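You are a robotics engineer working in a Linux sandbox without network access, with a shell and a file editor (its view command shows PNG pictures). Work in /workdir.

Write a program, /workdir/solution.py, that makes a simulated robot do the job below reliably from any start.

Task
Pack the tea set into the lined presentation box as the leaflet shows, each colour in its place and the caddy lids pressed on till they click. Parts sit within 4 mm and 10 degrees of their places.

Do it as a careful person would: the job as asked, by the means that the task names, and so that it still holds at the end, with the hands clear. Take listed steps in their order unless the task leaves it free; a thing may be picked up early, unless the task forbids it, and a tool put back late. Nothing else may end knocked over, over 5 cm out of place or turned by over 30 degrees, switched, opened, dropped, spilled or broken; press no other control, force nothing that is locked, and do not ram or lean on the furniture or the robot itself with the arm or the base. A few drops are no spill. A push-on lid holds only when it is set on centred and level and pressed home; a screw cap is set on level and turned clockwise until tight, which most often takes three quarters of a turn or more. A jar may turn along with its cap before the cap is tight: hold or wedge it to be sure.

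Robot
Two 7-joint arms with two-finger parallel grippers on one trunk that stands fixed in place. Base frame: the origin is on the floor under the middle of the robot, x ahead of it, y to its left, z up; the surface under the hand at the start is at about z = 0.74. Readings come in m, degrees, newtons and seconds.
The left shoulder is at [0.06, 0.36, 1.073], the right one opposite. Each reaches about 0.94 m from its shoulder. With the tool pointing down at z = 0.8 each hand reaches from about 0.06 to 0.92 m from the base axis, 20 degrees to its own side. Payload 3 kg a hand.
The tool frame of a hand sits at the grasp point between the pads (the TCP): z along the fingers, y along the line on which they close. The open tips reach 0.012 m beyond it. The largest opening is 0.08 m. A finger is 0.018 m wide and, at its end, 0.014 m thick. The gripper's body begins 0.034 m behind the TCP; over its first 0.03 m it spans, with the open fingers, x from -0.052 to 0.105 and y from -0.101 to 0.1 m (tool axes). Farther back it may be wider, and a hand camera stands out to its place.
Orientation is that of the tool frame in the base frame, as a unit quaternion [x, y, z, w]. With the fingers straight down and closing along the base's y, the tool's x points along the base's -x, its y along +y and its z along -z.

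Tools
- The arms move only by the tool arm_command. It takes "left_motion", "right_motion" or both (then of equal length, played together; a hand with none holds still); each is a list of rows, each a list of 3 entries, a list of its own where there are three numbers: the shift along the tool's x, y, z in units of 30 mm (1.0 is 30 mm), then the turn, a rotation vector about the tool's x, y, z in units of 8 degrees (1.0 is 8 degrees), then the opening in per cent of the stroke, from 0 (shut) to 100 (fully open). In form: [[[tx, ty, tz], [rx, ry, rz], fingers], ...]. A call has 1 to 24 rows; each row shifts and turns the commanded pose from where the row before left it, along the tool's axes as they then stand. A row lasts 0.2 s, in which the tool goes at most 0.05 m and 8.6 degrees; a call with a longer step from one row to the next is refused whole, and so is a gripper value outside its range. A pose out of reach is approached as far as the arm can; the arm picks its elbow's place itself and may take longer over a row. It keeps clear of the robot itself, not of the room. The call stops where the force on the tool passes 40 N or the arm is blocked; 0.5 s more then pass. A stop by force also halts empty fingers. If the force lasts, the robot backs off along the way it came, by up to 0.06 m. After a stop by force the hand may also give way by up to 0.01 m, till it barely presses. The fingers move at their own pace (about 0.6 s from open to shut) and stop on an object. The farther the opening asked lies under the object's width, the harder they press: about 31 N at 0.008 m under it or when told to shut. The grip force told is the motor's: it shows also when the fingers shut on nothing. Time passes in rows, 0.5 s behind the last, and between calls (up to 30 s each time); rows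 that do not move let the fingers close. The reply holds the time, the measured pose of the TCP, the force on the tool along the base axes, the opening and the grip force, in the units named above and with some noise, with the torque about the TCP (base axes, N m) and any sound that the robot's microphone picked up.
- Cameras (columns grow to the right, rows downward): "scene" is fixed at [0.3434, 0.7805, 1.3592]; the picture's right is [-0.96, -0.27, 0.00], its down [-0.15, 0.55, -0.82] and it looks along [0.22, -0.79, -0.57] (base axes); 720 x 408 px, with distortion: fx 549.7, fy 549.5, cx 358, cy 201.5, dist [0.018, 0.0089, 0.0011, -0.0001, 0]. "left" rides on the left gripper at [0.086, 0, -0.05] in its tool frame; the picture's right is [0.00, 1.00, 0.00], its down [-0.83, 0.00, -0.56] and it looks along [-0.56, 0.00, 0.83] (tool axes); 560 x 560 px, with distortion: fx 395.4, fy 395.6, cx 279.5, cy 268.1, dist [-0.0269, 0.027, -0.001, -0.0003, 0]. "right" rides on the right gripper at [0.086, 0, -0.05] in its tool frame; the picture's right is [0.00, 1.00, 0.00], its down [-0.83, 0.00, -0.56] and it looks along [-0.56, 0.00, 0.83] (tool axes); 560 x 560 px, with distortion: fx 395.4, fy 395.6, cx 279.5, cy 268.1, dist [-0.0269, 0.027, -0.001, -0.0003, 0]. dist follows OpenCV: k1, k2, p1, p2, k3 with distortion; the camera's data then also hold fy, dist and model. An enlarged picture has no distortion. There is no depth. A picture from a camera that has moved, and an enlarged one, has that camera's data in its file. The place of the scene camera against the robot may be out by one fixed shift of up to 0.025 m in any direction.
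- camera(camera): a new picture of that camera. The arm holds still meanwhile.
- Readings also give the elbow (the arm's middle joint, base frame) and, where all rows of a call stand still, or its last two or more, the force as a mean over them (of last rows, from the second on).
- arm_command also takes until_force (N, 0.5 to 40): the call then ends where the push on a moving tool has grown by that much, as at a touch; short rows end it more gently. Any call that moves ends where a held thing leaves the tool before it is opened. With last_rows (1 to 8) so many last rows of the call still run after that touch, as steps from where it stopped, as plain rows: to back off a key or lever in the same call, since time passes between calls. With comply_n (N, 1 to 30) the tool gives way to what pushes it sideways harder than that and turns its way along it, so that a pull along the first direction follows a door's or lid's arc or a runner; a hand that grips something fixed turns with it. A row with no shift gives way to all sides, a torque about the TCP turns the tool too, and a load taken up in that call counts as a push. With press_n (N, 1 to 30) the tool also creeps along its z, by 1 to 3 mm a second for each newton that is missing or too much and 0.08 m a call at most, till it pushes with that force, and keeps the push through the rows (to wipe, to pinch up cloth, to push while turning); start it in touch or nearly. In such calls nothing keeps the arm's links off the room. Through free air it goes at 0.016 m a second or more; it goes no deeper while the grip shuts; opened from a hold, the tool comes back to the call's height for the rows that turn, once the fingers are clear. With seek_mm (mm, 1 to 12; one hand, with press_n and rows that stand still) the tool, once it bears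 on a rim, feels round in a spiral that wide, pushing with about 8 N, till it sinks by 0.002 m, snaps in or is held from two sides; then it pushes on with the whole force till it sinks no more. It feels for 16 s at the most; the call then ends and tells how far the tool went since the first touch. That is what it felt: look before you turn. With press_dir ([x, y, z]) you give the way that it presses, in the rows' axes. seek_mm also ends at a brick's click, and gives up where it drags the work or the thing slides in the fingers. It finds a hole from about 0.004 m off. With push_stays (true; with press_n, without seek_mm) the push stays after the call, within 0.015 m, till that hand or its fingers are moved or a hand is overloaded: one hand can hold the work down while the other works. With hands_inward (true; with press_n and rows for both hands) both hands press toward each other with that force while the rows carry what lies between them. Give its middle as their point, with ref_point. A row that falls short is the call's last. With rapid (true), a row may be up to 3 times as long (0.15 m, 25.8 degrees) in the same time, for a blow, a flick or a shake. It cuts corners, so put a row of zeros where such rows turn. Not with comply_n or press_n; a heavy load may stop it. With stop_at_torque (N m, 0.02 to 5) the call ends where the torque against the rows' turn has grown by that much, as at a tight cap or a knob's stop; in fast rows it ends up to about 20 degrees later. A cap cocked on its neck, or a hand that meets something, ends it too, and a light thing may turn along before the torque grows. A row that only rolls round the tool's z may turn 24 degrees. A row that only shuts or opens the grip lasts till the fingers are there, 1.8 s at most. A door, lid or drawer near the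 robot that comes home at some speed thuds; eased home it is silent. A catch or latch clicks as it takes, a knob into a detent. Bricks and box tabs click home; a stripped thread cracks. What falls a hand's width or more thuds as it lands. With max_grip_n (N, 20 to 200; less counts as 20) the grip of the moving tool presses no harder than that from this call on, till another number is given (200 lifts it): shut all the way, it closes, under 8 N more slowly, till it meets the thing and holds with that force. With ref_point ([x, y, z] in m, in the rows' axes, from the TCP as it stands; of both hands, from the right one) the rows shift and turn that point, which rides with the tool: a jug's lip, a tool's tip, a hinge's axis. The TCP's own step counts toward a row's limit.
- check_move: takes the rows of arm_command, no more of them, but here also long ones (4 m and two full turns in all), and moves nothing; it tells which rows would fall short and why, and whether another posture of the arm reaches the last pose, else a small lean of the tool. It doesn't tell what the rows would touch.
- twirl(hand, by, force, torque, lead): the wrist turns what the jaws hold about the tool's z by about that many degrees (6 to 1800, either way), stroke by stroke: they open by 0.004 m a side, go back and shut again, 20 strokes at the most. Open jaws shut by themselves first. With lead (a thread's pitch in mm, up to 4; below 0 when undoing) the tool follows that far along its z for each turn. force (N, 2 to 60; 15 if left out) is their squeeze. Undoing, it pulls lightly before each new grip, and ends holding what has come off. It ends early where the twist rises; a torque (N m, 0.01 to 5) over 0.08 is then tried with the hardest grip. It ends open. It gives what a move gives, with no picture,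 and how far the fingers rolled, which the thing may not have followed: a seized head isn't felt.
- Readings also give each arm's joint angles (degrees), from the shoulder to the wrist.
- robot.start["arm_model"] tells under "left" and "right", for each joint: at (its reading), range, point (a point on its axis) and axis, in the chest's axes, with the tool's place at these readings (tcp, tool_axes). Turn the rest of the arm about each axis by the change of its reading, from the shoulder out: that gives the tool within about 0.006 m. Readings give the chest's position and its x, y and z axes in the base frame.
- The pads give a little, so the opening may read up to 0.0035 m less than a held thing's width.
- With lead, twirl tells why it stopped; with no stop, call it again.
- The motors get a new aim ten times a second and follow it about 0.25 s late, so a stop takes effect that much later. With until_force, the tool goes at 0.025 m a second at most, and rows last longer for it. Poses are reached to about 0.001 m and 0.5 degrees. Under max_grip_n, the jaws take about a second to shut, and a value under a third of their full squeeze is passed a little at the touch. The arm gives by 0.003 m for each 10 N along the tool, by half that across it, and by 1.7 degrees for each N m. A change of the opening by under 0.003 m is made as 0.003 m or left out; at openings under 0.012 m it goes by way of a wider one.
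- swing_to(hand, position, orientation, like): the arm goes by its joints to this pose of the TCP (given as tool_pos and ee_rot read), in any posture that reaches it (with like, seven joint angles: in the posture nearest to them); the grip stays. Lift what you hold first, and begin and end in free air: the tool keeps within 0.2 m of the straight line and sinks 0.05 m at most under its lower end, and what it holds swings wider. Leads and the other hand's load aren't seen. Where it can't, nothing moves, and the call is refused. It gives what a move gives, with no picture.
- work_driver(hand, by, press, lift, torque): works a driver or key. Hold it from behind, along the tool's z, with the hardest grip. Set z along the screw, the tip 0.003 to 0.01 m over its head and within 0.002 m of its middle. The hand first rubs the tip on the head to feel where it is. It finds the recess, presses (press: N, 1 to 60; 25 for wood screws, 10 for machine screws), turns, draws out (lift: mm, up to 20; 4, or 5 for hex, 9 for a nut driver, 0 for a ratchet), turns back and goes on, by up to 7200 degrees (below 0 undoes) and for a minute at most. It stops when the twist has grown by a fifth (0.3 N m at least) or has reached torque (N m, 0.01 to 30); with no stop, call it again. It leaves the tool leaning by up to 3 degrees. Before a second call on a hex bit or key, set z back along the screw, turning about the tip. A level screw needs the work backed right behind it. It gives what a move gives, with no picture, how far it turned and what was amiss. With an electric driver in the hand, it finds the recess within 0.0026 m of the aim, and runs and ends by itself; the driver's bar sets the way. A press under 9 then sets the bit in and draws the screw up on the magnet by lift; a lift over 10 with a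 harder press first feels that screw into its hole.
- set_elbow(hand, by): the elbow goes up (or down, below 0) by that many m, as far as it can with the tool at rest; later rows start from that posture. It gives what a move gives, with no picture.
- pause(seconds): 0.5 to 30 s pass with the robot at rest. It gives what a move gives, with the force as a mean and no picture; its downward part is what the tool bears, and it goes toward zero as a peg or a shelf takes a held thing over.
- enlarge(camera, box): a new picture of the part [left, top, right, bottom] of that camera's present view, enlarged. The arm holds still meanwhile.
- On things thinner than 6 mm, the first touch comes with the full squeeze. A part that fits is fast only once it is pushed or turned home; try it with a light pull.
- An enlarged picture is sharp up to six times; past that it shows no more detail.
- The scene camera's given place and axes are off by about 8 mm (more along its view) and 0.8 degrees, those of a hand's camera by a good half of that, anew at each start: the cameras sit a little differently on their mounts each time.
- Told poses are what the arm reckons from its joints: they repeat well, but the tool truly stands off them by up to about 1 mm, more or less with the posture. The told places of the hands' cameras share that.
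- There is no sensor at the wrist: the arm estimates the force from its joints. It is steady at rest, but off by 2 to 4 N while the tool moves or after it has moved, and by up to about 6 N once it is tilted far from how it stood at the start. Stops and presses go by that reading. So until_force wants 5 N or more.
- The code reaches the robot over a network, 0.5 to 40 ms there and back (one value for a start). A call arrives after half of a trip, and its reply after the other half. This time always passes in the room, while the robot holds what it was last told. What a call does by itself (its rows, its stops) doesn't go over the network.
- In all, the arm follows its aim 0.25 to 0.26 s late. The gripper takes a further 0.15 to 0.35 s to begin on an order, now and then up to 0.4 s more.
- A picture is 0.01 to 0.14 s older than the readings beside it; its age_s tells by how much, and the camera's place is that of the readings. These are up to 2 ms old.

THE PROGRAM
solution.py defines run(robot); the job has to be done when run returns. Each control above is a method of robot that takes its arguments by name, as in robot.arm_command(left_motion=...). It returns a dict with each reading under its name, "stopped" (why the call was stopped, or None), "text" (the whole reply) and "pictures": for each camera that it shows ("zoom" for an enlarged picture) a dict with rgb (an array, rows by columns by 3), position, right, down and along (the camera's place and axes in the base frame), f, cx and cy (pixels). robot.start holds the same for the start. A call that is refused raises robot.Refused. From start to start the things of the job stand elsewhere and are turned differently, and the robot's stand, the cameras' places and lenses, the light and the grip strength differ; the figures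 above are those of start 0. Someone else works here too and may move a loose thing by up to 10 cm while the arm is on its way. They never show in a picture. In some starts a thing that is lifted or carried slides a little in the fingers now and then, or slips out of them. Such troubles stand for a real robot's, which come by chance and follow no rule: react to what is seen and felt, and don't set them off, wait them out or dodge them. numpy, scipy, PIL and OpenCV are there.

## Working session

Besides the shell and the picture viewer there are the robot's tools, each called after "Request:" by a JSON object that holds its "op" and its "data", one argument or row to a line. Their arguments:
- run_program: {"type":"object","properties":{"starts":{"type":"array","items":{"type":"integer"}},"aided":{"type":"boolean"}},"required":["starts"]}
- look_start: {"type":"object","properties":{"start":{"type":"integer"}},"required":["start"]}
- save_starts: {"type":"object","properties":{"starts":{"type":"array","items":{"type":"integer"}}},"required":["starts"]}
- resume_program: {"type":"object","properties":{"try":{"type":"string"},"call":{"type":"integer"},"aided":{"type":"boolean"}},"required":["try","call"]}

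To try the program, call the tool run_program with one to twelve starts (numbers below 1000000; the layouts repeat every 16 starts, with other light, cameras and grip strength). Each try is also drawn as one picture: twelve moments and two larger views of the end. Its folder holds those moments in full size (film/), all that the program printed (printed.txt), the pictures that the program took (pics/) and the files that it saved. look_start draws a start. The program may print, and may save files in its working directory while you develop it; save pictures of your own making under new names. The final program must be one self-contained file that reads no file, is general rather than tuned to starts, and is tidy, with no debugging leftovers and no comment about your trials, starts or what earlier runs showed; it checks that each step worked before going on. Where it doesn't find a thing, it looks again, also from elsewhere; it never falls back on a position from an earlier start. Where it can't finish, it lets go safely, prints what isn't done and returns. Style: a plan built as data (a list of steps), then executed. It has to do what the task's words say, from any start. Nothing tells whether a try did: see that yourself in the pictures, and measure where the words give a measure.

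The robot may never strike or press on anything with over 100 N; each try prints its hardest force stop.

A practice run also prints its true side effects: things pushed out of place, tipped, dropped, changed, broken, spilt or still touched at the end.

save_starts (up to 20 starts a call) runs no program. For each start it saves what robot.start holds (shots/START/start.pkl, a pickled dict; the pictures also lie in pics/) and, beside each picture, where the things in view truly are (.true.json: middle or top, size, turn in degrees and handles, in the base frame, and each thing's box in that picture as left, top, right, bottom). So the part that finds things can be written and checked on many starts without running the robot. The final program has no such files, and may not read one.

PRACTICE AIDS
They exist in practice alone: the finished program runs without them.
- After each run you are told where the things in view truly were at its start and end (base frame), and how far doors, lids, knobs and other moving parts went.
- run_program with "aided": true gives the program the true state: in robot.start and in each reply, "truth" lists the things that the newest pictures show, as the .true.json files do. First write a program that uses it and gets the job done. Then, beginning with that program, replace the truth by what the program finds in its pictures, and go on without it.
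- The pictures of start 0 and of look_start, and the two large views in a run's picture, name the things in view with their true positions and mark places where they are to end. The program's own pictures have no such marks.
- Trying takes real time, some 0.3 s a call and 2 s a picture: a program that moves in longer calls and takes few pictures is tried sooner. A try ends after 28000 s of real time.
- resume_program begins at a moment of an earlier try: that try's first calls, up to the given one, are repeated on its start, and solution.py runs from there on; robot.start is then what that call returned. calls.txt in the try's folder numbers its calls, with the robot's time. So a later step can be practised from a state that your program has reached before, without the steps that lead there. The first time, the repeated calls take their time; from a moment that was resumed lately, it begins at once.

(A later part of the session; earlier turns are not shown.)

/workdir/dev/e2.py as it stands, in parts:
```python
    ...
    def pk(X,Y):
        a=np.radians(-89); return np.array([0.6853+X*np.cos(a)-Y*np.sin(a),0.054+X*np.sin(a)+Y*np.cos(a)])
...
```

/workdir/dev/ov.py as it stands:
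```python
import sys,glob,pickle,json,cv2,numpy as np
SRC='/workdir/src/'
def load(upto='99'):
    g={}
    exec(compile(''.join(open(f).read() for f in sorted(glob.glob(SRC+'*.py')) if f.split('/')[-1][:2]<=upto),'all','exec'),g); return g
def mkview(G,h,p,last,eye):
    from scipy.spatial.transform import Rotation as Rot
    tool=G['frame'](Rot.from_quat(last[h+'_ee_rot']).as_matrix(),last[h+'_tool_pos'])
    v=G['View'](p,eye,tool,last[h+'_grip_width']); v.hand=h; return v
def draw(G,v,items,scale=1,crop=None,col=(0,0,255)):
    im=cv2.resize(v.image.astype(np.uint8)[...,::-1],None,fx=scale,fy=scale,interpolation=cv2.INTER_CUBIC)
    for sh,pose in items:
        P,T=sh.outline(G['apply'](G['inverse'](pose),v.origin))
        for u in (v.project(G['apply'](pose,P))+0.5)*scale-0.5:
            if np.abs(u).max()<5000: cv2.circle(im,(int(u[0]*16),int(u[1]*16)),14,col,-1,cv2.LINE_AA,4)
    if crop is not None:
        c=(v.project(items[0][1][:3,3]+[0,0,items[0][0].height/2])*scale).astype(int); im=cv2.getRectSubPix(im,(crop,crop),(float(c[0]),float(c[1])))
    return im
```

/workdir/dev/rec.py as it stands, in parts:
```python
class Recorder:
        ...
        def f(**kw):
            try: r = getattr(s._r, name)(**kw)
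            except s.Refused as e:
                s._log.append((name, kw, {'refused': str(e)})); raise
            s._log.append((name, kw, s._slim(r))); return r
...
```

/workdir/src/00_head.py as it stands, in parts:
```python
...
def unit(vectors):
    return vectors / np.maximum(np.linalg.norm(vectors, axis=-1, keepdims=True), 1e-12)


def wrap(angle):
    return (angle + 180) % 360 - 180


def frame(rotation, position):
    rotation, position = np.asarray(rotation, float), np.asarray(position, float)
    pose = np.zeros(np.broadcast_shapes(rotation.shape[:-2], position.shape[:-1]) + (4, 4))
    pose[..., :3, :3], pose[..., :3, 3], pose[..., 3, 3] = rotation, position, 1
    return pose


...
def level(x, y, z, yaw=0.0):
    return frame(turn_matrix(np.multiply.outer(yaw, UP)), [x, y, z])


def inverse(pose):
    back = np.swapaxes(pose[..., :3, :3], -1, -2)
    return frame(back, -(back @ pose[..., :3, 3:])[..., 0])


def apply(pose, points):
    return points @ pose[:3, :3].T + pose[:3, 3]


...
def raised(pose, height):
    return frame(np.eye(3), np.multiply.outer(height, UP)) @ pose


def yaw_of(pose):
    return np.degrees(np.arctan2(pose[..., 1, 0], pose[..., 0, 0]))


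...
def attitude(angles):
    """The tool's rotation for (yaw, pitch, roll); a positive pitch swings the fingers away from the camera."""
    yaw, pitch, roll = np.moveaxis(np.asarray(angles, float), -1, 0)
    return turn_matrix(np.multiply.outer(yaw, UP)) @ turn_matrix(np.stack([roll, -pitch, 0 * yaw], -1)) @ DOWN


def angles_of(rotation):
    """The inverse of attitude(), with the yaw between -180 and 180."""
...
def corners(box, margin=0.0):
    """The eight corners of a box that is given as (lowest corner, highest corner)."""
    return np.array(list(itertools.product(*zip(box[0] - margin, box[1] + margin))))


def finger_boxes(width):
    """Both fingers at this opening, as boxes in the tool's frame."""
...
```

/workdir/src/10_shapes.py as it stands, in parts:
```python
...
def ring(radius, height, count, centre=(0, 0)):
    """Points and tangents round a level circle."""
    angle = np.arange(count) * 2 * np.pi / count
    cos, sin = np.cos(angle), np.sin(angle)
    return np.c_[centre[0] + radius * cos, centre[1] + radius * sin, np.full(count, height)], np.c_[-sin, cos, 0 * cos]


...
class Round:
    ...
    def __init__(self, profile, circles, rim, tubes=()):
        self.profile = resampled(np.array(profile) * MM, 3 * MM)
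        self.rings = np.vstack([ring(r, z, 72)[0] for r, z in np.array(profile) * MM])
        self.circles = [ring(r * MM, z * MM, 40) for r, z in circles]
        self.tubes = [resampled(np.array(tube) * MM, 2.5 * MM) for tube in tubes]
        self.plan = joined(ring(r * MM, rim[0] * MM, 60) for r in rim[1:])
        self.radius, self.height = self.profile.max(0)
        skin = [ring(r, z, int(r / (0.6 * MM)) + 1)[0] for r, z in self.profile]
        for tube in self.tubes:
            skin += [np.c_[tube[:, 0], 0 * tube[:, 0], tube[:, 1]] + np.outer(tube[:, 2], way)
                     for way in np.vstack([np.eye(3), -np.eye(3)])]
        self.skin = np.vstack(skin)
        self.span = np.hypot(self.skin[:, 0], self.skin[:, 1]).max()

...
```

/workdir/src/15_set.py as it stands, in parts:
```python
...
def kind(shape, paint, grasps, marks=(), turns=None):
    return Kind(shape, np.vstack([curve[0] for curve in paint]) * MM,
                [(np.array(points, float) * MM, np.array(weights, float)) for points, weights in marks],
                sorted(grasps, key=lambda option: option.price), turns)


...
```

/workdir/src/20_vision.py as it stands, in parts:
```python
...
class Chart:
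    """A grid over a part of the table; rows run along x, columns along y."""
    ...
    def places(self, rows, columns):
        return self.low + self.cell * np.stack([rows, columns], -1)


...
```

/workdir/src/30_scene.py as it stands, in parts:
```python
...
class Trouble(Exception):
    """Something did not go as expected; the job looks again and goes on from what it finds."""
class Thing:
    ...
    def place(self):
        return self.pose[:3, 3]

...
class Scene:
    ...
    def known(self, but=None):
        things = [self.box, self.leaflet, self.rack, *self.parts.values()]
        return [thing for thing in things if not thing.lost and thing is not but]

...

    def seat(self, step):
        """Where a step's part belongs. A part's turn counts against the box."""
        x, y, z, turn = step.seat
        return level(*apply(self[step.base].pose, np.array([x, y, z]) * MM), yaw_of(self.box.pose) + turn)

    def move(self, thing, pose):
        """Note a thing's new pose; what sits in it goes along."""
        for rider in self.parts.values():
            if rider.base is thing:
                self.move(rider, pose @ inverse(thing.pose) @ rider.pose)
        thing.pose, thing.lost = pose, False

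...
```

View /workdir/dev/a.png

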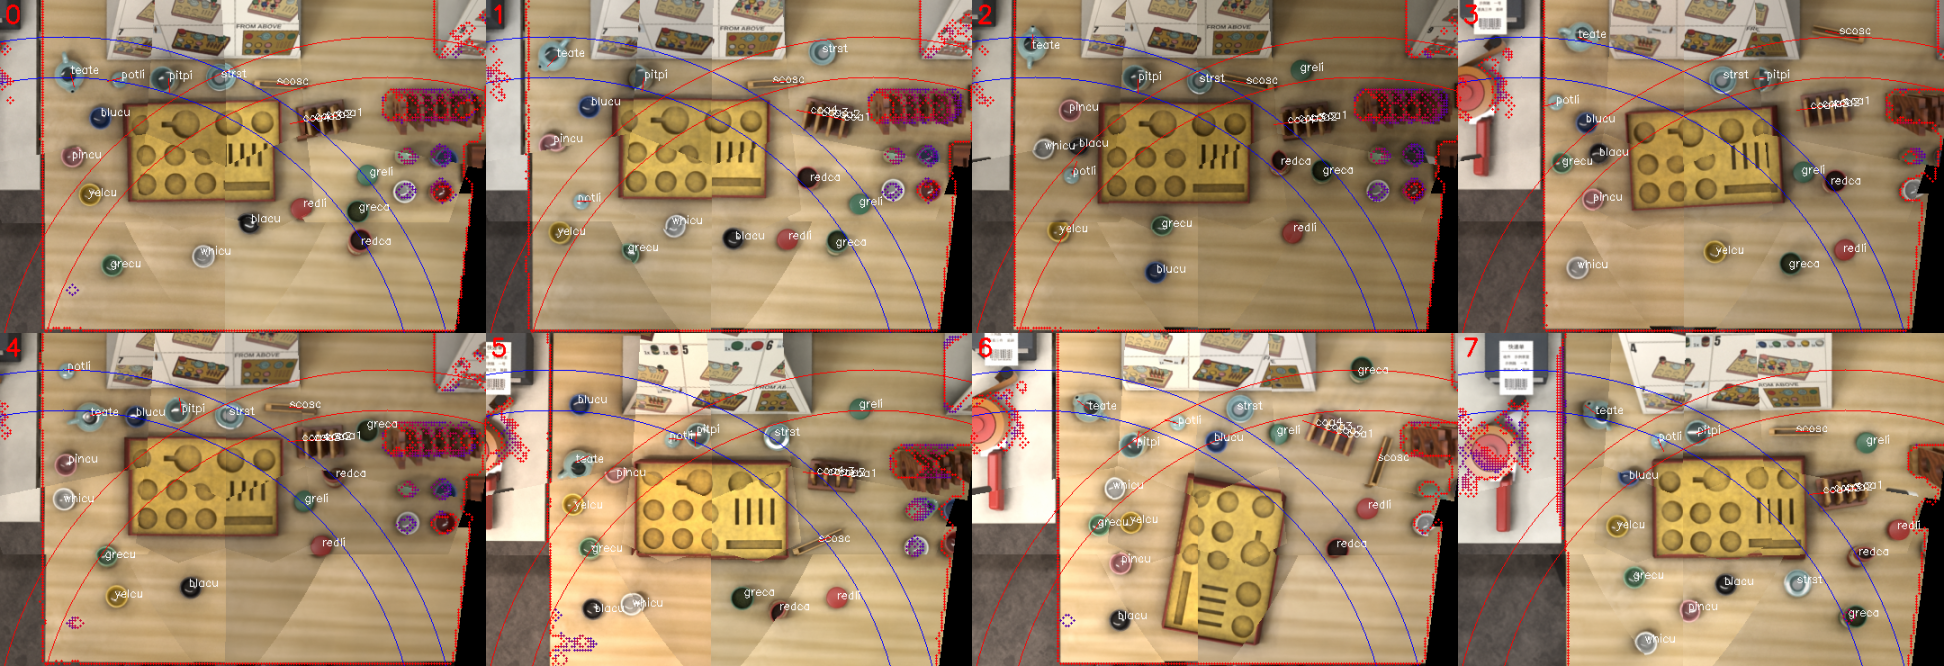

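View /workdir/dev/b.png

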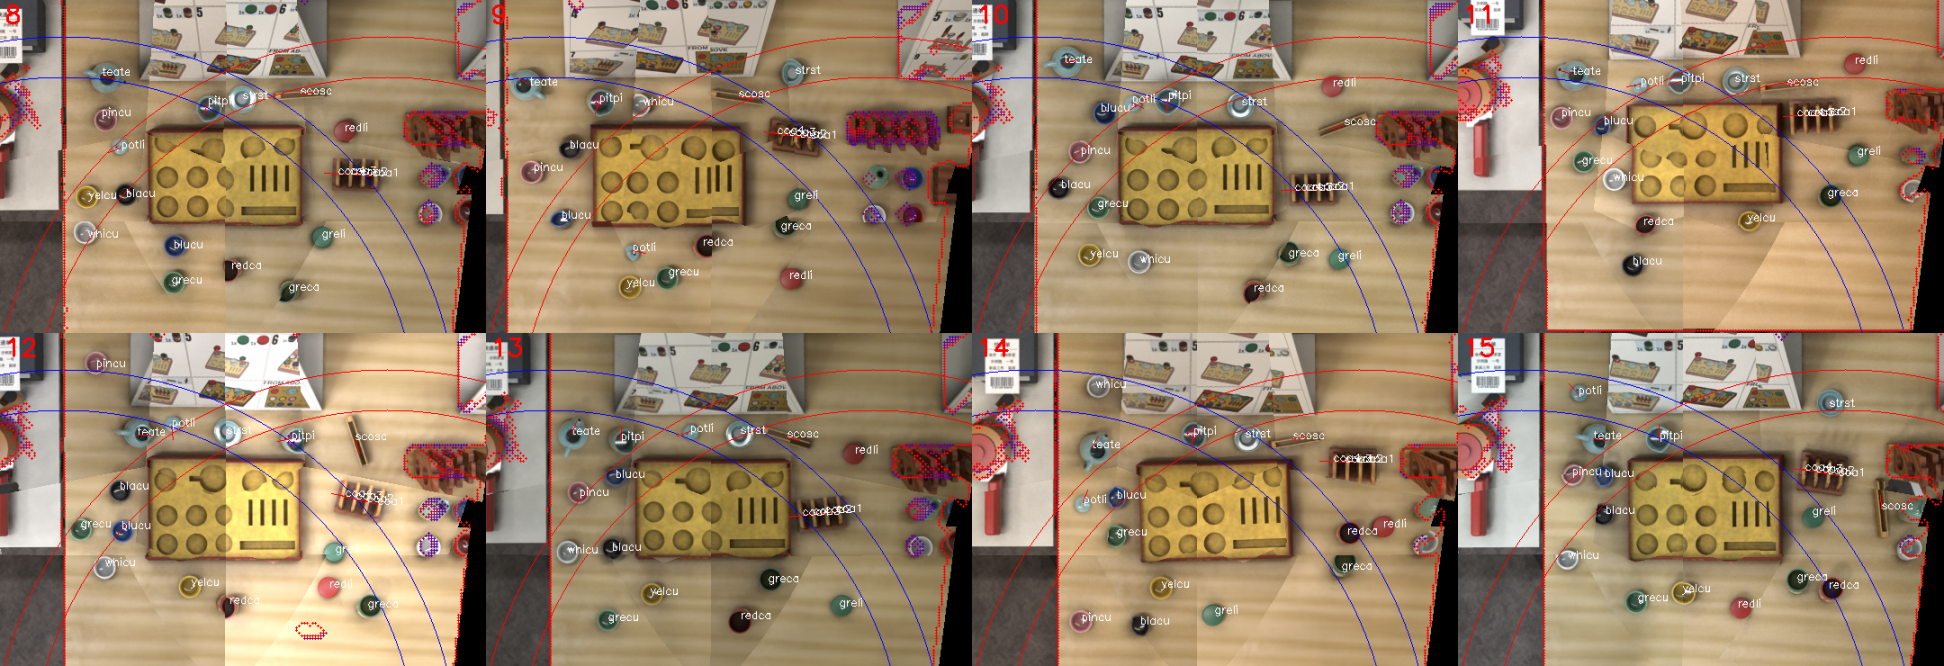

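View /workdir/runs/002_start0/pics/005_zoom.png

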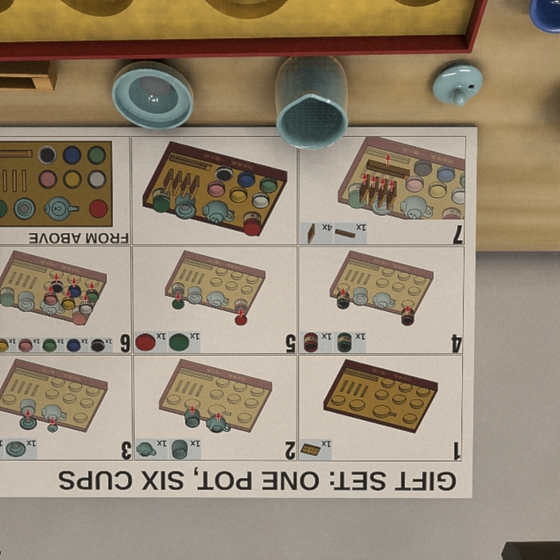

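```bash
cd /workdir/dev; python3 -c "
import pickle
L=pickle.load(open('../runs/010_start0/rec.pkl','rb'))
s=L[0][2]
print([k for k in s])
for h in('left','right'):
    m=s['arm_model'][h]
    print(h, type(m))
    if isinstance(m,dict):
        for k,v in m.items():
            if isinstance(v,list) and isinstance(v[0],dict):
                for j in v: print('  ',j)
            else: print(' ',k,v)
for n,kw,r in L[1:4]: print(n,{k:(v if k not in('truth','pictures') else '..') for k,v in r.items()})
"; cat ../runs/008_start7/printed.txt | cut -c1-330 | head -40; cat ../runs/003_start0/printed.txt | cut -c1-300| head -30
```

```text
['stopped', 'text', 't', 'left_tool_pos', 'left_ee_rot', 'left_ft_force', 'left_ft_torque', 'left_grip_width', 'left_grip_force', 'left_joint angles', 'left_elbow', 'right_tool_pos', 'right_ee_rot', 'right_ft_force', 'right_ft_torque', 'right_grip_width', 'right_grip_force', 'right_joint angles', 'right_elbow', "right joints allow a turn about the tool's z of", 'chest position', 'chest axes', 'pictures', 'arm_model']
left <class 'dict'>
  at [16.03, -5.87, 4.75, 125.78, 0.55, 60.03, 20.46]
  range [[-164.0, 164.0], [-99.0, 99.0], [-164.0, 164.0], [6.0, 174.0], [-164.0, 164.0], [-33.0, 179.0], [-209.0, 119.0]]
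  point [[0.06, 0.36, 0.0], [0.06, 0.36, 0.0], [0.029, 0.3689, 0.3143], [0.1057, 0.3398, 0.3227], [0.4557, 0.2082, 0.2026], [0.4557, 0.2082, 0.2026], [0.5382, 0.1774, 0.0957]]
  axis [[0.0, 0.0, -1.0], [0.2762, 0.9611, 0.0], [0.0982, -0.0282, -0.9948], [0.3543, 0.9351, 0.0085], [-0.8119, 0.3031, 0.499], [0.3499, 0.9368, 0.0002], [-0.0007, 0.0001, 1.0]]
  slides [False, False, False, False, False, False, False]
  tcp [0.5383, 0.1774, -0.0043]
  tool_axes [[-1.0, 0.0003, -0.0007], [0.0003, 1.0, -0.0001], [0.0007, -0.0001, -1.0]]
right <class 'dict'>
  at [13.21, -10.53, 5.37, 136.38, 1.2, 54.05, 17.77]
  range [[-164.0, 164.0], [-99.0, 99.0], [-164.0, 164.0], [6.0, 174.0], [-164.0, 164.0], [-33.0, 179.0], [-209.0, 119.0]]
  point [[0.06, -0.36, 0.0], [0.06, -0.36, 0.0], [0.0038, -0.3732, 0.3107], [0.0806, -0.3472, 0.3257], [0.4224, -0.2358, 0.1674], [0.4224, -0.2358, 0.1674], [0.5063, -0.2089, 0.0605]]
  axis [[0.0, 0.0, 1.0], [-0.2285, 0.9735, 0.0], [-0.1779, -0.0418, 0.9832], [-0.317, 0.9483, -0.0171], [0.7714, 0.2474, -0.5863], [-0.3054, 0.9522, -0.0001], [0.001, 0.0002, -1.0]]
  slides [False, False, False, False, False, False, False]
  tcp [0.5064, -0.2089, -0.0395]
  tool_axes [[-1.0, -0.0003, -0.001], [-0.0003, 1.0, 0.0002], [0.001, 0.0002, -1.0]]
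arm_command {'stopped': None, 'text': "t: 64.0\nleft_tool_pos: [0.3997, 0.449, 1.049]\nleft_ee_rot: [-0.003, 1.0, 0.0, 0.0]\nleft_ft_force: [0.1, 0.6, -1.1]\nleft_ft_torque: [-0.11, -0.07, 0.03]\nleft_grip_width: 0.0797\nleft_grip_force: 0.1\nleft_joint angles: [-4.6, -34.7, -9.8, 154.7, -6.4, 59.7, -9.1]\nleft_elbow: [-0.0539, 0.3649, 1.3792]\nright_tool_pos: [0.5566, -0.1672, 0.8587]\nright_ee_rot: [0.0, 1.0, 0.0, 0.0]\nright_ft_force: [1.3, 0.4, 1.3]\nright_ft_torque: [0.08, -0.07, -0.08]\nright_grip_width: 0.0799\nright_grip_force: 0.2\nright_joint angles: [20.0, 17.4, 1.2, 131.0, -0.7, 31.6, 21.7]\nright_elbow: [0.2221, -0.299, 1.3501]\nright joints allow a turn about the tool's z of: [140.0, -270.0]\nchest position: [0.0002, 0.0, 1.073]\nchest axes: [[1.0, -0.0001, -0.0001], [0.0001, 1.0, 0.0], [0.0001, 0.0, 1.0]]", 't': 64.0, 'left_tool_pos': [0.3997, 0.449, 1.049], 'left_ee_rot': [-0.003, 1.0, 0.0, 0.0], 'left_ft_force': [0.1, 0.6, -1.1], 'left_ft_torque': [-0.11, -0.07, 0.03], 'left_grip_width': 0.0797, 'left_grip_force': 0.1, 'left_joint angles': [-4.6, -34.7, -9.8, 154.7, -6.4, 59.7, -9.1], 'left_elbow': [-0.0539, 0.3649, 1.3792], 'right_tool_pos': [0.5566, -0.1672, 0.8587], 'right_ee_rot': [0.0, 1.0, 0.0, 0.0], 'right_ft_force': [1.3, 0.4, 1.3], 'right_ft_torque': [0.08, -0.07, -0.08], 'right_grip_width': 0.0799, 'right_grip_force': 0.2, 'right_joint angles': [20.0, 17.4, 1.2, 131.0, -0.7, 31.6, 21.7], 'right_elbow': [0.2221, -0.299, 1.3501], "right joints allow a turn about the tool's z of": [140.0, -270.0], 'chest position': [0.0002, 0.0, 1.073], 'chest axes': [[1.0, -0.0001, -0.0001], [0.0001, 1.0, 0.0], [0.0001, 0.0, 1.0]], 'pictures': '..'}
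camera {'stopped': None, 'text': 'taken', 'taken': '', 'pictures': '..'}
arm_command {'stopped': None, 'text': "t: 66.0\nleft_tool_pos: [0.3996, 0.449, 1.0491]\nleft_ee_rot: [-0.003, 1.0, 0.0, 0.0]\nleft_ft_force: [-0.2, 1.1, -1.3]\nleft_ft_torque: [-0.13, -0.11, 0.02]\nleft_grip_width: 0.0797\nleft_grip_force: 0.1\nleft_joint angles: [-4.6, -34.7, -9.8, 154.7, -6.4, 59.7, -9.1]\nleft_elbow: [-0.0539, 0.3649, 1.3792]\nright_tool_pos: [0.5541, -0.167, 0.7808]\nright_ee_rot: [0.0, 1.0, 0.0, 0.0]\nright_ft_force: [0.5, -0.5, 1.3]\nright_ft_torque: [0.19, -0.07, 0.13]\nright_grip_width: 0.0799\nright_grip_force: 0.2\nright_joint angles: [20.3, 28.2, 0.9, 129.8, -1.2, 22.0, 22.2]\nright_elbow: [0.2678, -0.2819, 1.3129]\nright joints allow a turn about the tool's z of: [140.0, -270.0]\nchest position: [0.0001, 0.0, 1.073]\nchest axes: [[1.0, 0.0, 0.0], [0.0, 1.0, 0.0], [0.0, 0.0, 1.0]]", 't': 66.0, 'left_tool_pos': [0.3996, 0.449, 1.0491], 'left_ee_rot': [-0.003, 1.0, 0.0, 0.0], 'left_ft_force': [-0.2, 1.1, -1.3], 'left_ft_torque': [-0.13, -0.11, 0.02], 'left_grip_width': 0.0797, 'left_grip_force': 0.1, 'left_joint angles': [-4.6, -34.7, -9.8, 154.7, -6.4, 59.7, -9.1], 'left_elbow': [-0.0539, 0.3649, 1.3792], 'right_tool_pos': [0.5541, -0.167, 0.7808], 'right_ee_rot': [0.0, 1.0, 0.0, 0.0], 'right_ft_force': [0.5, -0.5, 1.3], 'right_ft_torque': [0.19, -0.07, 0.13], 'right_grip_width': 0.0799, 'right_grip_force': 0.2, 'right_joint angles': [20.3, 28.2, 0.9, 129.8, -1.2, 22.0, 22.2], 'right_elbow': [0.2678, -0.2819, 1.3129], "right joints allow a turn about the tool's z of": [140.0, -270.0], 'chest position': [0.0001, 0.0, 1.073], 'chest axes': [[1.0, 0.0, 0.0], [0.0, 1.0, 0.0], [0.0, 0.0, 1.0]], 'pictures': '..'}
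right -> [ 0.45 -0.42  1.08] err [-0.1  0.1  0.5] 0.0 None 1.6 [-3.9, -27.5, -4.5, 144.9, -2.4, 62.6, -6.8] [-0.2, 2.0, 1.1]
left -> [0.55 0.05 1.1 ] err [ 0.2 -0.3 -0.1] 0.0 None 3.1 [25.7, 4.5, 6.8, 108.7, -0.6, 67.0, 32.8] [-0.4, -0.3, -0.8]
right -> [ 0.53   -0.2803  1.2129] err [-0.3 -0.6  0.1] 0.27 None 7.0 [50.0, -25.3, -51.1, 124.6, 37.9, 74.0, -100.1] [-0.6, 1.3, 0.6]
left -> [0.55 0.05 1.1 ] err [0.2 0.1 0.2] 0.3 None 10.5 [22.4, 4.6, 10.2, 108.4, -0.9, 67.3, -57.0] [0.2, -0.4, -0.4]
right -> [ 0.45 -0.45  1.08] err [-0.5  1.3 -1. ] 0.38 None 14.5 [-5.6, -26.5, -6.8, 144.2, -3.1, 62.4, -10.2] [-0.8, 0.5, -1.3]
[-5.6, -26.5, -6.8, 144.2, -3.1, 62.4, -10.2]
right -> [ 0.7  -0.36  0.95] err [-0.1  0.4 -0.6] 0.28 None 22.6 [2.3, 23.2, -2.5, 105.3, 1.5, 51.6, -180.7] [-0.5, 0.4, 1.3]
right -> [ 0.8  -0.36  0.95] err [-0.1 -0.1  0.3] 0.43 None 24.1 [2.7, 41.5, -3.6, 75.1, 2.4, 63.3, -181.4] [-0.5, -0.1, 0.3]
right -> [ 0.8295 -0.36    0.87  ] err [0.2 0.3 0.2] 0.34 None 25.5 [1.4, 54.4, -2.3, 64.4, 2.4, 61.1, -181.3] [-0.5, 1.6, 1.4]
right -> [ 0.8295 -0.36    0.8   ] err [-0.5 -0.4 -0.5] 0.34 None 26.8 [1.0, 61.4, -1.7, 62.4, 1.8, 56.5, -180.6] [-2.1, 0.7, 0.2]
right -> [ 0.8445 -0.36    0.8   ] err [0.4 0.2 0.1] 0.43 None 27.9 [0.8, 66.4, -1.5, 52.9, 1.6, 60.9, -180.3] [-0.3, 0.5, 0.3]
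right -> [ 0.8515 -0.36    0.8   ] err [-0.4  0.1  0.3] 0.62 None 29.1 [0.8, 68.1, -1.5, 49.9, 1.3, 61.6, -180.6] [-0.3, 1.4, -0.5]
right -> [ 0.8555 -0.36    0.8   ] err [ 0.4  0.3 -0.2] 0.32 None 30.2 [0.6, 71.5, -1.3, 43.6, 1.4, 65.2, -180.7] [-2.1, 1.5, -0.4]
right -> [ 0.8595 -0.36    0.8   ] err [-0.2 -0.1  0.1] 0.2 None 31.3 [0.5, 73.0, -1.3, 40.7, 1.5, 66.2, -180.3] [-1.0, 0.8, 2.6]
right -> [ 0.8635 -0.36    0.8   ] err [-0.1  0.1  0. ] 0.2 None 32.5 [0.4, 77.0, -1.2, 33.5, 1.4, 69.5, -180.2] [0.0, 2.1, 0.8]
right -> [ 0.8715 -0.36    0.8   ] err [-6.7  0.1  1.1] 0.41 None 33.2 [0.4, 81.2, -1.8, 25.7, 2.2, 73.0, -180.5] [-1.8, 2.0, 1.6]
angles: [0.4, 81.2, -1.8, 25.7, 2.2, 73.0, -180.5]
right_elbow: [0.3851, -0.36, 1.0399]
right hand out of reach, approached as far as the arm can: row 1 (row 1: the arm is stretched; short by 0.007 m and 0.0 degrees)
right joints allow a turn about the tool's z of: [300.0, -30.0]
chest position: [-0.0002, 0.0001, 1.0728]
chest axes: [[1.0, 0.0, 0.0001], [0.0, 1.0, -0.0001], [-0.0001, 0.0001, 1.0]]
right -> [ 0.8295 -0.36    0.87  ] err [-0.5  0.2 -1. ] 0.5 None 34.9 [1.5, 54.8, -2.3, 63.8, 1.7, 61.8, -180.5] [-0.4, -0.8, 0.0]
right -> [ 0.8  -0.36  0.95] err [-0.5  0.3  0.2] 0.12 None 36.4 [1.4, 32.2, -1.5, 97.5, 1.3, 30.3, -180.7] [-1.1, 1.3, 0.9]
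right -> [ 0.885 -0.36   0.87 ] err [ 0.3  0.1 -0.4] 0.04 None 38.0 [0.3, 55.9, -0.4, 68.3, 0.4, 35.8, -180.1] [-0.2, 1.3, 0.4]
right -> [ 0.885 -0.36   0.8  ] err [ 0.7  0.5 41. ] 0.04 stopped in row 3 (right hand): the force on the tool passed its limit at 40 N (the readings are from after the stop); the commanded pose is now the measured one 39.0 [0.1, 59.0, -0.1, 67.1, 0.1, 33.9, -179.9] [-0.2, 0.6, -0.1]
right -> [ 0.9  -0.36  0.8 ] err [-2.8  0.9 31.1] 2.8 stopped in row 2 (right hand): the force on the tool passed its limit at 62 N (the readings are from after the stop); the commanded pose is now the measured one 39.9 [-2.0, 62.6, 2.9, 62.3, 0.8, 34.1, -182.7] [-1.3, -0.5, -2.4]
right -> [ 0.907 -0.36   0.8  ] err [-8.9  1.5 32.6] 2.82 stopped in row 2 (right hand): the force on the tool passed its limit at 40 N (the readings are from after the stop); the commanded pose is now the measured one 40.7 [-2.0, 63.0, 2.9, 61.3, 0.4, 34.9, -183.1] [-6.3, 0.6, 1.3]
right -> [ 0.911 -0.36   0.8  ] err [-12.8   1.6  32.5] 2.98 stopped in row 2 (right hand): the force on the tool passed its limit at 40 N (the readings are from after the stop); the commanded pose is now the measured one 41.5 [-2.1, 63.0, 3.1, 61.4, 0.2, 34.8, -183.3] [-4.4, -0.7, 3.0]
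right -> [ 0.915 -0.36   0.8  ] err [-16.3   0.8  32.1] 3.57 stopped in row 2 (right hand): the force on the tool passed its limit at 40 N (the readings are from after the stop); the commanded pose is now the measured one 42.4 [-2.5, 63.2, 3.6, 61.0, 0.4, 35.1, -184.1] [-5.7, 1.6, 3.0]
right -> [ 0.919 -0.36   0.8  ] err [-19.    1.4  33.2] 4.44 stopped in row 2 (right hand): the force on the tool passed its limit at 48 N (the readings are from after the stop); the commanded pose is now the measured one 43.2 [-2.9, 63.7, 4.2, 59.8, 0.2, 36.1, -185.3] [-7.2, -1.9, 3.3]
right -> [ 0.927 -0.36   0.8  ] err [-25.9   2.   34.1] 4.77 stopped in row 1 (right hand): the force on the tool passed its limit at 40 N (the readings are from after the stop); the commanded pose is now the measured one 44.0 [-3.0, 64.0, 4.5, 59.1, 0.1, 36.7, -185.6] [-8.4, 1.0, 3.3]
m and 0.0 degrees)
right joints allow a turn about the tool's z of: [320.0, -30.0]
chest position: [-0.0003, 0.0001, 1.0728]
chest axes: [[1.0, 0.0, 0.0002], [0.0, 1.0, -0.0001], [-0.0002, 0.0001, 1.0]]
stops so far: 7, the hardest at 62 N
stopped in row 1 (right hand): the force on the tool passed its limit at 40 N (the readings are from after the stop); the commanded pose is now the measured one
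right -> [ 0.885 -0.36   0.87 ] err [ 1.4 -0.2 -0.7] 0.77 None 45.2 [-0.5, 56.2, 0.8, 67.8, -1.7, 36.0, -178.3] [-0.9, -0.5, -1.0]
right -> [ 0.8  -0.36  0.95] err [-0.7 -0.4  0.7] 0.16 None 46.9 [-0.8, 32.2, 0.1, 111.8, -4.1, -9.1, -176.5] [-1.3, 0.3, 0.6]
left -> [0.62 0.1  1.1 ] [0.6196, 0.0994, 1.1] None 1.3
```

```bash
cd /workdir; cat > src/40_reach.py <<'EOF'
# ---------------------------------------------------------------------------
# Reach and room: which poses a hand can take, and how it gets from one to another.
# A stance is a tool pose as (x, y, z, yaw, pitch, roll), with the yaw counted the way the wrist has to turn.
# ---------------------------------------------------------------------------

HAND_BOXES = np.array([
    [[-20, -101, -70], [20, 101, -34]], [[-32, -101, -107], [32, 101, -70]], [[-52, -17, -77], [-20, 17, -40]],
    [[73, -14, -80], [110, 14, -42]], [[20, -6, -100], [80, 6, -70]], [[-70, -70, -280], [70, 70, -107]]]) * MM


def dot(a, b):
    return (a * b).sum(-1)


def pose_of(stances):
    return frame(attitude(stances[..., 3:]), stances[..., :3])


def between(start, end, stride, turn):
    """Evenly spaced stances after the start, up to the end, no further apart than the stride and the turn."""
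    change = end - start
    count = int(max(np.linalg.norm(change[:3]) / stride, np.linalg.norm(change[3:]) / turn)) + 1
    return np.linspace(start, end, count + 1)[1:]


def gaps(points, tools, boxes, limit):
    """For each tool pose, the least gap between the points and boxes that ride with it, up to a limit."""
    least = np.full(len(tools), limit)
    turns = tools[:, :3, :3]
    for low, high in boxes if len(tools) else ():
        half, middles = (high - low) / 2, turns @ (high + low) / 2 + tools[:, :3, 3]
        extent = np.abs(turns) @ (half + limit)
        near = points[points[:, 2] > (middles - extent)[:, 2].min()]
        near = near[((near > (middles - extent).min(0)) & (near < (middles + extent).max(0))).all(1)]
        if len(near):
            local = turns.transpose(0, 2, 1) @ near.T - (middles[:, None] @ turns).transpose(0, 2, 1)
            least = np.minimum(least, (np.abs(local) - half[:, None]).max(1).min(1))
    return least


def crowding(gap):
    """The price of working with so small a gap."""
    return np.interp(gap / MM, [1.5, 2.5, 4, 7], [5, 2.2, 0.7, 0], left=np.inf)


class Arm:
    """The reach of one arm with its elbow up."""
    UPPER, FORE, FLANGE, OFFSET = 0.3266, 0.3928, 0.207, 0.088

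    def __init__(self, shoulder):
        self.shoulder, self.side = np.array(shoulder), np.sign(shoulder[1])

    def forearm(self, wrist):
        span = np.linalg.norm(wrist, axis=-1)
        bend = np.arccos(np.clip((span ** 2 + self.FORE ** 2 - self.UPPER ** 2) / (2 * span * self.FORE), -1, 1))
        slope = (np.arcsin(wrist[..., 2] / span) - bend - np.radians(12.1))[..., None]
        return np.cos(slope) * unit(wrist * [1, 1, 0]) + np.sin(slope) * UP

    def posture(self, tools):
        """The wrist's place as seen from the shoulder, and the angles of its three joints."""
        ahead = tools[..., :3, 2]
        flange = tools[..., :3, 3] - self.FLANGE * ahead - self.shoulder
        across = unit(np.cross(ahead, flange * [1, 1, 0]))
        out = np.cross(across, ahead)
        forearm = self.forearm(flange - self.OFFSET * out)
        bend = np.arctan2(dot(forearm, out), dot(forearm, ahead))
        swing = np.arctan2(dot(forearm, across), np.maximum(dot(forearm, out), 0.25))
        twist = np.degrees(np.arctan2(dot(tools[..., :3, 0], across), -dot(tools[..., :3, 0], out)) + swing)
        wrist = flange - self.OFFSET * (np.cos(swing)[..., None] * out + np.sin(swing)[..., None] * across)
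        return wrist, np.degrees(swing), np.degrees(bend), wrap(self.side * twist + 45) - 45

    def strain(self, tools):
        """The price of holding these poses; infinite where the arm can't."""
        wrist, swing, bend, twist = self.posture(tools)
        return (np.interp(np.linalg.norm(wrist, axis=-1), [0.2, 0.69, 0.71, 0.7178], [0, 0, 0.6, 2], np.inf, np.inf)
                + np.interp(np.abs(swing), [15, 45], [0, 2], right=np.inf)
                + np.interp(bend, [-15, 0, 12], [6, 3, 0], left=np.inf)
                + np.interp(np.abs(twist + 45), [140, 159], [0, 1], right=np.inf)
                + np.interp(self.side * tools[..., 1, 3], [-0.28, -0.1], [1, 0], left=np.inf))

    def stance(self, tools):
        angles = angles_of(tools[..., :3, :3])
        out = tools[..., :3, 3] - self.shoulder
        middle = np.degrees(np.arctan2(out[..., 1], out[..., 0])) - 45 * self.side
        angles[..., 0] = middle + wrap(angles[..., 0] - middle)
        return np.concatenate([tools[..., :3, 3], angles], -1)

    def drawn_in(self, stance, radius):
        """The stance moved toward the shoulder till it is within this radius of it."""
        out = (stance[:3] - self.shoulder)[:2]
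        return np.r_[self.shoulder[:2] + out * min(1, radius / np.linalg.norm(out)), stance[2:]]


class Room:
    """What a hand has to keep off: the table, things at given poses, and the clutter, whose outline is only rough."""

    def __init__(self, scene, poses):
        self.table, self.clutter = scene.table, scene.clutter
        self.points = np.vstack([apply(pose, thing.shape.skin) for thing, pose in poses.items()]) - MM * UP
        self.tall = cKDTree(self.points[self.points[:, 2] > self.table + 0.035])

    def body_gap(self, arm, tools, limit):
        wrist = arm.shoulder + arm.posture(tools)[0]
        lowest = (tools[:, 2, :3] @ np.vstack([corners(box) for box in HAND_BOXES]).T).min(1) + tools[:, 2, 3]
        return np.min([gaps(self.points, tools, HAND_BOXES, limit), lowest - self.table,
                       self.tall.query(wrist, distance_upper_bound=0.1)[0] - 0.075], 0)

    def rate(self, arm, tools, grasps):
        """The price of gripping or letting go at each tool pose, and the opening that leaves the most room there."""
        price, opening = arm.strain(tools), np.full(len(tools), grasps.openings[-1])
        live = np.flatnonzero(np.isfinite(price))
        price[live] += crowding(self.body_gap(arm, tools[live], 7 * MM))
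        live = np.flatnonzero(np.isfinite(price))
        room = np.array([gaps(self.points, tools[live], finger_boxes(width), min((width - grasps.width) / 2 + MM, 7 * MM))
                         for width in grasps.openings])
        opening[live] = grasps.openings[room.argmax(0)]
        clutter = gaps(self.clutter, tools[live], [*HAND_BOXES, *finger_boxes(grasps.openings[0])], 10 * MM)
        price[live] += crowding(room.max(0)) + np.interp(clutter / MM, [-10, 0, 10], [7, 3, 0])
        return price, opening

    def route(self, arm, start, goal, boxes):
        """Stances from one tool pose to another: up, across as low as is safe, and down. The boxes ride along."""
        start, goal = arm.stance(start), arm.stance(goal)
        best, best_price = None, np.inf
        for height, (detour, radius), upright in itertools.product(
                (0.07, 0.1, 0.125, 0.15, 0.19, 0.25, 0.32), enumerate((1.0, 0.76, 0.68, 0.6)), (False, True)):
            price = 8 * height + 0.3 * detour + 0.2 * upright
            if price >= best_price or (upright and len(boxes) > 6):
                continue
            first, last = (np.r_[end[:2], max(end[2], self.table + height), end[3:]] for end in (start, goal))
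            across = [first, arm.drawn_in(first, radius), arm.drawn_in(last, radius), last]
            if upright:
                across[1:3] = [stance * [1, 1, 1, 1, 0, 0] for stance in across[1:3]]
            stances = np.vstack([between(a, b, 0.02, 7) for a, b in zip(across, across[1:])])
            tools = pose_of(stances)
            price += np.minimum(arm.strain(tools).max() / 3, 20) + 20 * (np.abs(arm.stance(tools) - stances).max() > 90)
            if price < best_price:
                gap = min(self.body_gap(arm, tools, 0.02).min(), gaps(self.points, tools, boxes, 0.02).min())
                clutter = gaps(self.clutter, tools, [*HAND_BOXES, *boxes], 0.02).min()
                price += np.interp(gap / MM, [-10, 2, 8, 20], [60, 8, 3, 0]) + np.interp(clutter / MM, [0, 20], [4, 0])
            if price < best_price:
                best, best_price = [start, *across, goal], price
        if best_price > 18:
            raise Trouble("there is no clear way for the hand")
        return best


EOF
cat > src/50_planner.py <<'EOF'
# ---------------------------------------------------------------------------
# Choosing the next move
# ---------------------------------------------------------------------------

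# A pick is a way to take a part up; if it isn't direct, the part is set down on the table to be taken anew.
Pick = namedtuple("Pick", "price step hand grasps tool opening direct", defaults=(False,))
# A put is a way to set the held part down at a pose; it is let go `drop` above that.
Put = namedtuple("Put", "price pose opening drop")

REGRIP_PRICE = 3.0
ANY_TURN = np.arange(0, 360, 10)


def cheapest(options):
    return min((option for option in options if option and np.isfinite(option.price)),
               key=lambda option: option.price, default=None)


class Planner:
    def __init__(self, scene, hands):
        self.scene, self.hands = scene, hands

    def room(self, part=None, packed=(), without=()):
        """The room round a part as it is now, or as it will be once some steps are done."""
        poses = {thing: thing.pose for thing in self.scene.known(but=part) if thing not in without}
        for step in packed:
            if self.scene[step.part] is not part:
                poses[self.scene[step.part]] = self.scene.seat(step, poses)
        return Room(self.scene, poses)

    def seats(self, step, turns):
        """The poses at which a step's part may be let go, and how far above its seat they are."""
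        drops = np.repeat(sorted({0, step.slack * MM}), len(turns))
        return self.scene.seat(step) @ level(0, 0, 0, np.resize(turns, len(drops))), drops

    def rate_picks(self, part, hand, grasps, room):
        tools = part.pose @ grasps.tools
        price, opening = room.rate(hand.arm, tools, grasps)
        price += crowding(gaps(part.shape.skin, grasps.tools, HAND_BOXES, 7 * MM))
        return price + grasps.price + hand.effort(tools), opening

    def rate_seat(self, step, hand, grasps, room):
        """The price of packing the part with each of these grasps."""
        turns = self.scene[step.part].kind.turns
        poses, drops = self.seats(step, turns or (0,))
        prices = np.min([room.rate(hand.arm, raised(pose, drop) @ grasps.tools, grasps)[0] + 0.7 * (drop > 0)
                         for pose, drop in zip(poses, drops)], 0)
        return prices if turns else np.full(len(prices), prices.min())

    def search(self, step, room, onward, limit=np.inf):
        """The cheapest pick below a limit, where onward(hand, grasps, prices) adds the price of what follows."""
        part, best = self.scene[step.part], None
        for grasps, hand in itertools.product(part.kind.grasps, self.hands):
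            if grasps.price >= limit:
                break
            price, opening = self.rate_picks(part, hand, grasps, room)
            if price.min() < limit:
                price = price + onward(hand, grasps, price)
            k = price.argmin()
            if price[k] < limit:
                best, limit = Pick(price[k], step, hand, grasps, part.pose @ grasps.tools[k], opening[k]), price[k]
        return best

    def any_pick(self, step, room):
        return self.search(step, room, lambda *_: 0)

    def direct(self, step):
        room = self.room(self.scene[step.part])
        pick = self.search(step, room, lambda hand, grasps, _:
                           np.inf if grasps.rough else self.rate_seat(step, hand, grasps, room))
        return pick and pick._replace(direct=True)

    def ideal(self, step):
        """The hand and grasp that will pack a step's part best; the tool is given in the part's frame."""
        part = self.scene[step.part]
        room, best = self.room(part, [other for other in PLAN if other.stage < step.stage]), None
        for grasps, hand in itertools.product(part.kind.grasps, self.hands):
            if not grasps.rough and not (best and grasps.price >= best.price):
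                price = grasps.price + self.rate_seat(step, hand, grasps, room)
                best = cheapest([best, Pick(price.min(), step, hand, grasps, grasps.tools[price.argmin()], None)])
        return best

    def relay(self, step, limit=np.inf):
        """The best way to bring a part to where it is easier to take."""
        part, ideal = self.scene[step.part], self.ideal(step)
        extra = REGRIP_PRICE + (ideal.price if ideal else 0)

        def onward(hand, grasps, prices):
            put = self.rest(step, hand, grasps, inverse(grasps.tools[prices.argmin()]), ideal)
            return np.where(np.arange(len(prices)) == prices.argmin(), put.price if put else np.inf, np.inf)

        pick = self.search(step, self.room(part), onward, limit - extra)
        return pick and pick._replace(price=pick.price + extra)

    def seat(self, step, hand, grasps, hold):
        """The best way to pack the part that the hand holds; `hold` is the part's pose in the tool's frame."""
        part = self.scene[step.part]
        poses, drops = self.seats(step, part.kind.turns or ANY_TURN)
        if part.kind.turns is None:
            poses = poses @ level(0, 0, 0, wrap(yaw_of(hand.tool @ hold) - yaw_of(poses[0])))
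        tools = raised(poses, drops) @ inverse(hold)
        price, opening = self.room(part).rate(hand.arm, tools, grasps)
        return cheapest(map(Put, price + 0.7 * (drops > 0) + hand.effort(tools), poses, opening, drops))

    def free_spots(self, part, room, hands):
        """Open places on the table, well apart, each with its price."""
        chart = Chart((0.36, -0.36), (0.82, 0.36), 0.015)
        spots = chart.places(*np.indices(chart.shape)).reshape(-1, 2)
        free = cKDTree(np.vstack([room.points, room.clutter])[:, :2]).query(spots)[0] - part.shape.span
        price = np.interp(free, [0.015, 0.04, 0.08], [3, 0.8, 0], left=np.inf)
        price += np.linalg.norm(spots - part.place[:2], axis=1)
        for hand in hands:
            price += np.interp(np.linalg.norm(spots - hand.arm.shoulder[:2], axis=1), [0.35, 0.48, 0.72, 0.8],
                               [1, 0, 0, 1], right=np.inf)
        while np.isfinite(price.min()):
            spot = spots[price.argmin()]
            yield spot, price.min()
            price[np.linalg.norm(spots - spot, axis=1) < 0.07] = np.inf

    def rest(self, step, hand, grasps, hold, ideal):
        """The best way to set the held part down on the table, so that its ideal grasp can take it from there."""
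        part, best = self.scene[step.part], None
        room = self.room(part)
        spots = self.free_spots(part, room, [hand, ideal.hand] if ideal else [hand])
        for spot, spot_price in itertools.islice(spots, 10):
            if best and spot_price >= best.price - 0.3:
                break
            poses = level(*spot, self.scene.table, ANY_TURN)
            price, opening = room.rate(hand.arm, poses @ inverse(hold), grasps)
            if ideal:
                onward = room.rate(ideal.hand.arm, poses @ ideal.tool, ideal.grasps)[0]
                price += onward if part.kind.turns else onward.min()
            price += spot_price + np.abs(wrap(ANY_TURN - yaw_of(part.pose))) / 600
            best = cheapest([best, *map(Put, price, poses, opening, itertools.repeat(0))])
        return best

    def early(self, stage):
        """A pick that fetches a later part now, because the packed box would be in the way of the hand by then."""
        for step in PLAN:
            part = self.scene[step.part]
            if step.stage > stage and part.base is None and not part.lost:
                then = self.any_pick(step, self.room(part, [other for other in PLAN if other.stage <= step.stage]))
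                if not then or then.price > 7:
                    now = self.any_pick(step, self.room(part))
                    pick = now and (not then or now.price < then.price - 2) and self.relay(step)
                    if pick:
                        return pick
        return None

    def unblock(self, step):
        """A pick that takes away a loose part which is in the way of the hand."""
        part = self.scene[step.part]
        loose = {self.scene[other.part]: other for other in PLAN if other is not step
                 and not self.scene[other.part].lost and self.scene[other.part].base is None}
        pick = self.any_pick(step, self.room(part, without=loose))
        for thing, other in loose.items() if pick else ():
            if gaps(thing.skin(), pick.tool[None], [*HAND_BOXES, *finger_boxes(pick.opening)], 7 * MM) < 4 * MM:
                away = self.relay(other)
                if away:
                    return away
        return None

    def choose(self, steps):
        """The pick that gets on best with these steps: the first that is easy, or else the least hard."""
        options = []
        for step in steps:
            pick = self.direct(step)
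            if not pick or pick.price > REGRIP_PRICE + 1:
                pick = self.relay(step, pick.price if pick else np.inf) or pick
            if pick and pick.price < 7:
                return pick
            options.append(pick)
        return cheapest(options) or next(filter(None, map(self.unblock, steps)), None)


EOF
python3 - <<'EOF'
import re
p='/workdir/src/30_scene.py'; s=open(p).read()
s=s.replace('''    def seat(self, step):
        """Where a step's part belongs. A part's turn counts against the box."""
        x, y, z, turn = step.seat
        return level(*apply(self[step.base].pose, np.array([x, y, z]) * MM), yaw_of(self.box.pose) + turn)
''','''    def seat(self, step, poses=None):
        """Where a step's part belongs, with its base where it is or at one of the given poses."""
        x, y, z, turn = step.seat
        base = self[step.base].pose if poses is None else poses[self[step.base]]
        return level(*apply(base, np.array([x, y, z]) * MM), yaw_of(self.box.pose) + turn)
''')
open(p,'w').write(s)
p='/workdir/src/10_shapes.py'; s=open(p).read()
s=s.replace('''        skin = [ring(r, z, int(r / (0.6 * MM)) + 1)[0] for r, z in self.profile]
''','''        widest = np.maximum.accumulate(self.profile[::-1, 0])[::-1]
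        skin = [ring(r, z, int(r / (0.6 * MM)) + 1)[0] for r, z in zip(widest, self.profile[:, 1])]
''')
open(p,'w').write(s)
EOF
cat > dev/p1.py <<'EOF'
"""offline planner test on the surveyed scenes"""
from ov import *
import time
G=load('50'); globals().update(G)
class FH:
    def __init__(s,n): s.name=n; sg=1 if n=='left' else -1; s.arm=Arm((0.06,0.36*sg,1.073)); s.park=pose_of(np.array([.36,.48*sg,1.08,0,0,0])); s.tool=s.park; s.hold=None
    def effort(s,tools):
        d=s.arm.stance(tools)-s.arm.stance(s.tool); return np.abs(d[...,3])/500+np.linalg.norm(d[...,:2],axis=-1)
def scene(s):
    poses,cl=pickle.load(open('scene%d.pkl'%s,'rb')); S=Scene(); S.clutter=cl
    for t in [S.box,S.leaflet,S.rack,*S.parts.values()]: S.move(t,poses[t.name])
    S.table=S.box.place[2]; return S
def simulate(S,verbose=True):
    H=[FH('left'),FH('right')]; P=Planner(S,H); out=[]; worst=0; n=0
    for stage in range(1,7):
        for it in range(16):
            todo=[st for st in PLAN if st.stage==stage and S[st.part].base is None and (st.base=='box' or S[st.base].base is not None)]
            if not todo: break
            t0=time.time(); pk=(P.early(stage) if stage<5 else None) or P.choose(todo); dt=time.time()-t0
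            if not pk: out.append('  FAIL %s'%[t.part for t in todo]); worst=99; break
            h=pk.hand; part=S[pk.step.part]; note=''
            for o in H:
                if o is not h: o.tool=o.park
            try: r=P.room().route(h.arm,h.tool,raised(pk.tool,.07),finger_boxes(pk.opening))
            except Trouble: note+=' NOROUTE1'
            h.tool=pk.tool; hold=inverse(pk.tool)@part.pose
            put=P.seat(pk.step,h,pk.grasps,hold) if pk.direct else P.rest(pk.step,h,pk.grasps,hold,P.ideal(pk.step))
            if not put: out.append('  NOPUT %s'%part.name); worst=99; break
            tool=raised(put.pose,put.drop)@inverse(hold); L=apply(hold,part.shape.skin)
            try: r=P.room(part).route(h.arm,h.tool,raised(tool,.05),[*finger_boxes(pk.grasps.width),np.array([L.min(0),L.max(0)])]); note+=' z%.0f'%((r[2][2]-S.table)*1e3)
            except Trouble: note+=' NOROUTE2'
            a,b=h.arm.stance(pk.tool),h.arm.stance(tool); n+=1
            if verbose>1 or not pk.direct or pk.price>5 or 'NO' in note: out.append('  %-11s %s %s %.1f(put %.1f) pick %s h%.0f o%.0f%s | put %s o%.0f d%.0f%s %.1fs'%(part.name,h.name[0],'seat ' if pk.direct else 'RELAY',pk.price,put.price,a[3:].round().astype(int),-hold[:3,3]@hold[:3,2]*1e3,(pk.opening-pk.grasps.width)*1e3,' rough'*pk.grasps.rough,np.r_[b[:2]*1e3,b[3]].round().astype(int),(put.opening-pk.grasps.width)*1e3,put.drop*1e3,note,dt))
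            worst=max(worst,pk.price); h.tool=raised(tool,.07); S.move(part,put.pose)
            if pk.direct: part.base=S[pk.step.base]
    return out,worst,n
if __name__=='__main__':
    for s in map(int,sys.argv[2:]):
        t=time.time(); out,w,n=simulate(scene(s),int(sys.argv[1])); print('layout',s,'moves',n,'worst %.1f'%w,'%.0fs'%(time.time()-t)); print('\n'.join(out),flush=True)
EOF
cd dev; export OMP_NUM_THREADS=1 OPENBLAS_NUM_THREADS=1; timeout 550 python3 p1.py 2 0
```

```text
layout 0 moves 21 worst 8.9 105s
  pitcher     l seat  1.9(put 0.2) pick [-14  14   0] h41 o18 | put [750  -6 -19] o18 d0 z125 2.4s
  teapot      l seat  2.7(put 1.2) pick [74  7  0] h33 o16 | put [ 748   84 -209] o16 d0 z190 2.2s
  pot lid     l seat  1.3(put 0.6) pick [-15   7   0] h29 o16 | put [ 748   84 -209] o16 d0 z100 2.0s
  strainer    l seat  7.3(put 0.1) pick [-190  -27    0] h27 o16 | put [ 750   -6 -200] o16 d0 z150 2.2s
  red caddy   r RELAY 4.9(put 0.6) pick [0 0 0] h42 o18 | put [405 -60  30] o18 d0 z125 2.6s
  red caddy   l seat  1.6(put 0.4) pick [30  0  0] h49 o18 | put [746 187  30] o18 d0 z125 1.7s
  green caddy r seat  1.3(put 0.4) pick [0 0 0] h49 o18 | put [751 -75 -50] o18 d0 z150 1.8s
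  red lid     l seat  1.1(put 0.4) pick [10  0  0] h19 o18 | put [746 187  10] o18 d0 z100 1.4s
  green lid   r seat  0.4(put 0.3) pick [-60   0   0] h19 o18 | put [751 -75 -60] o18 d0 z100 1.6s
  white cup   l seat  2.0(put 1.1) pick [ 0 -7  0] h31 o18 | put [ 670  182 -120] o10 d0 z125 1.1s
  yellow cup  l seat  1.4(put 0.7) pick [50  0  0] h30 o18 | put [672 118  40] o10 d0 z125 0.4s
  pink cup    l seat  1.2(put 0.8) pick [90  0  0] h30 o18 | put [673  54  60] o18 d0 z125 0.3s
  blue cup    l seat  1.2(put 0.7) pick [50  0  0] h30 o18 | put [610 117  20] o18 d0 z125 6.8s
  black cup   l seat  1.9(put 1.9) pick [20  0  0] h28 o18 | put [611  53 -30] o5 d0 z100 7.1s
  green cup   r seat  8.3(put 3.7) pick [  0 -21   0] h35 o18 | put [608 181 140] o5 d0 z125 6.4s
  coaster 2   r seat  5.6(put 0.5) pick [190   0   0] h52 o4 | put [679 -33 181] o10 d0 z150 11.3s
  coaster 4   r seat  5.0(put 0.4) pick [190   0   0] h52 o4 | put [680 -83 181] o10 d0 z150 12.3s
  coaster 3   r seat  4.8(put 4.6) pick [190   0   0] h52 o10 | put [679 -58 181] o4 d0 z150 11.3s
  coaster 1   r seat  7.4(put 4.7) pick [189   0   0] h52 o10 | put [678  -8 181] o4 d0 z150 11.2s
  scoop       r RELAY 8.9(put 0.6) pick [118   0 -15] h18 o26 rough | put [435 -60 -20] o26 d0 z150 9.7s
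  scoop       r seat  2.5(put 1.9) pick [-50   0   0] h26 o14 | put [609 -45  91] o6 d5 z100 3.5s
```

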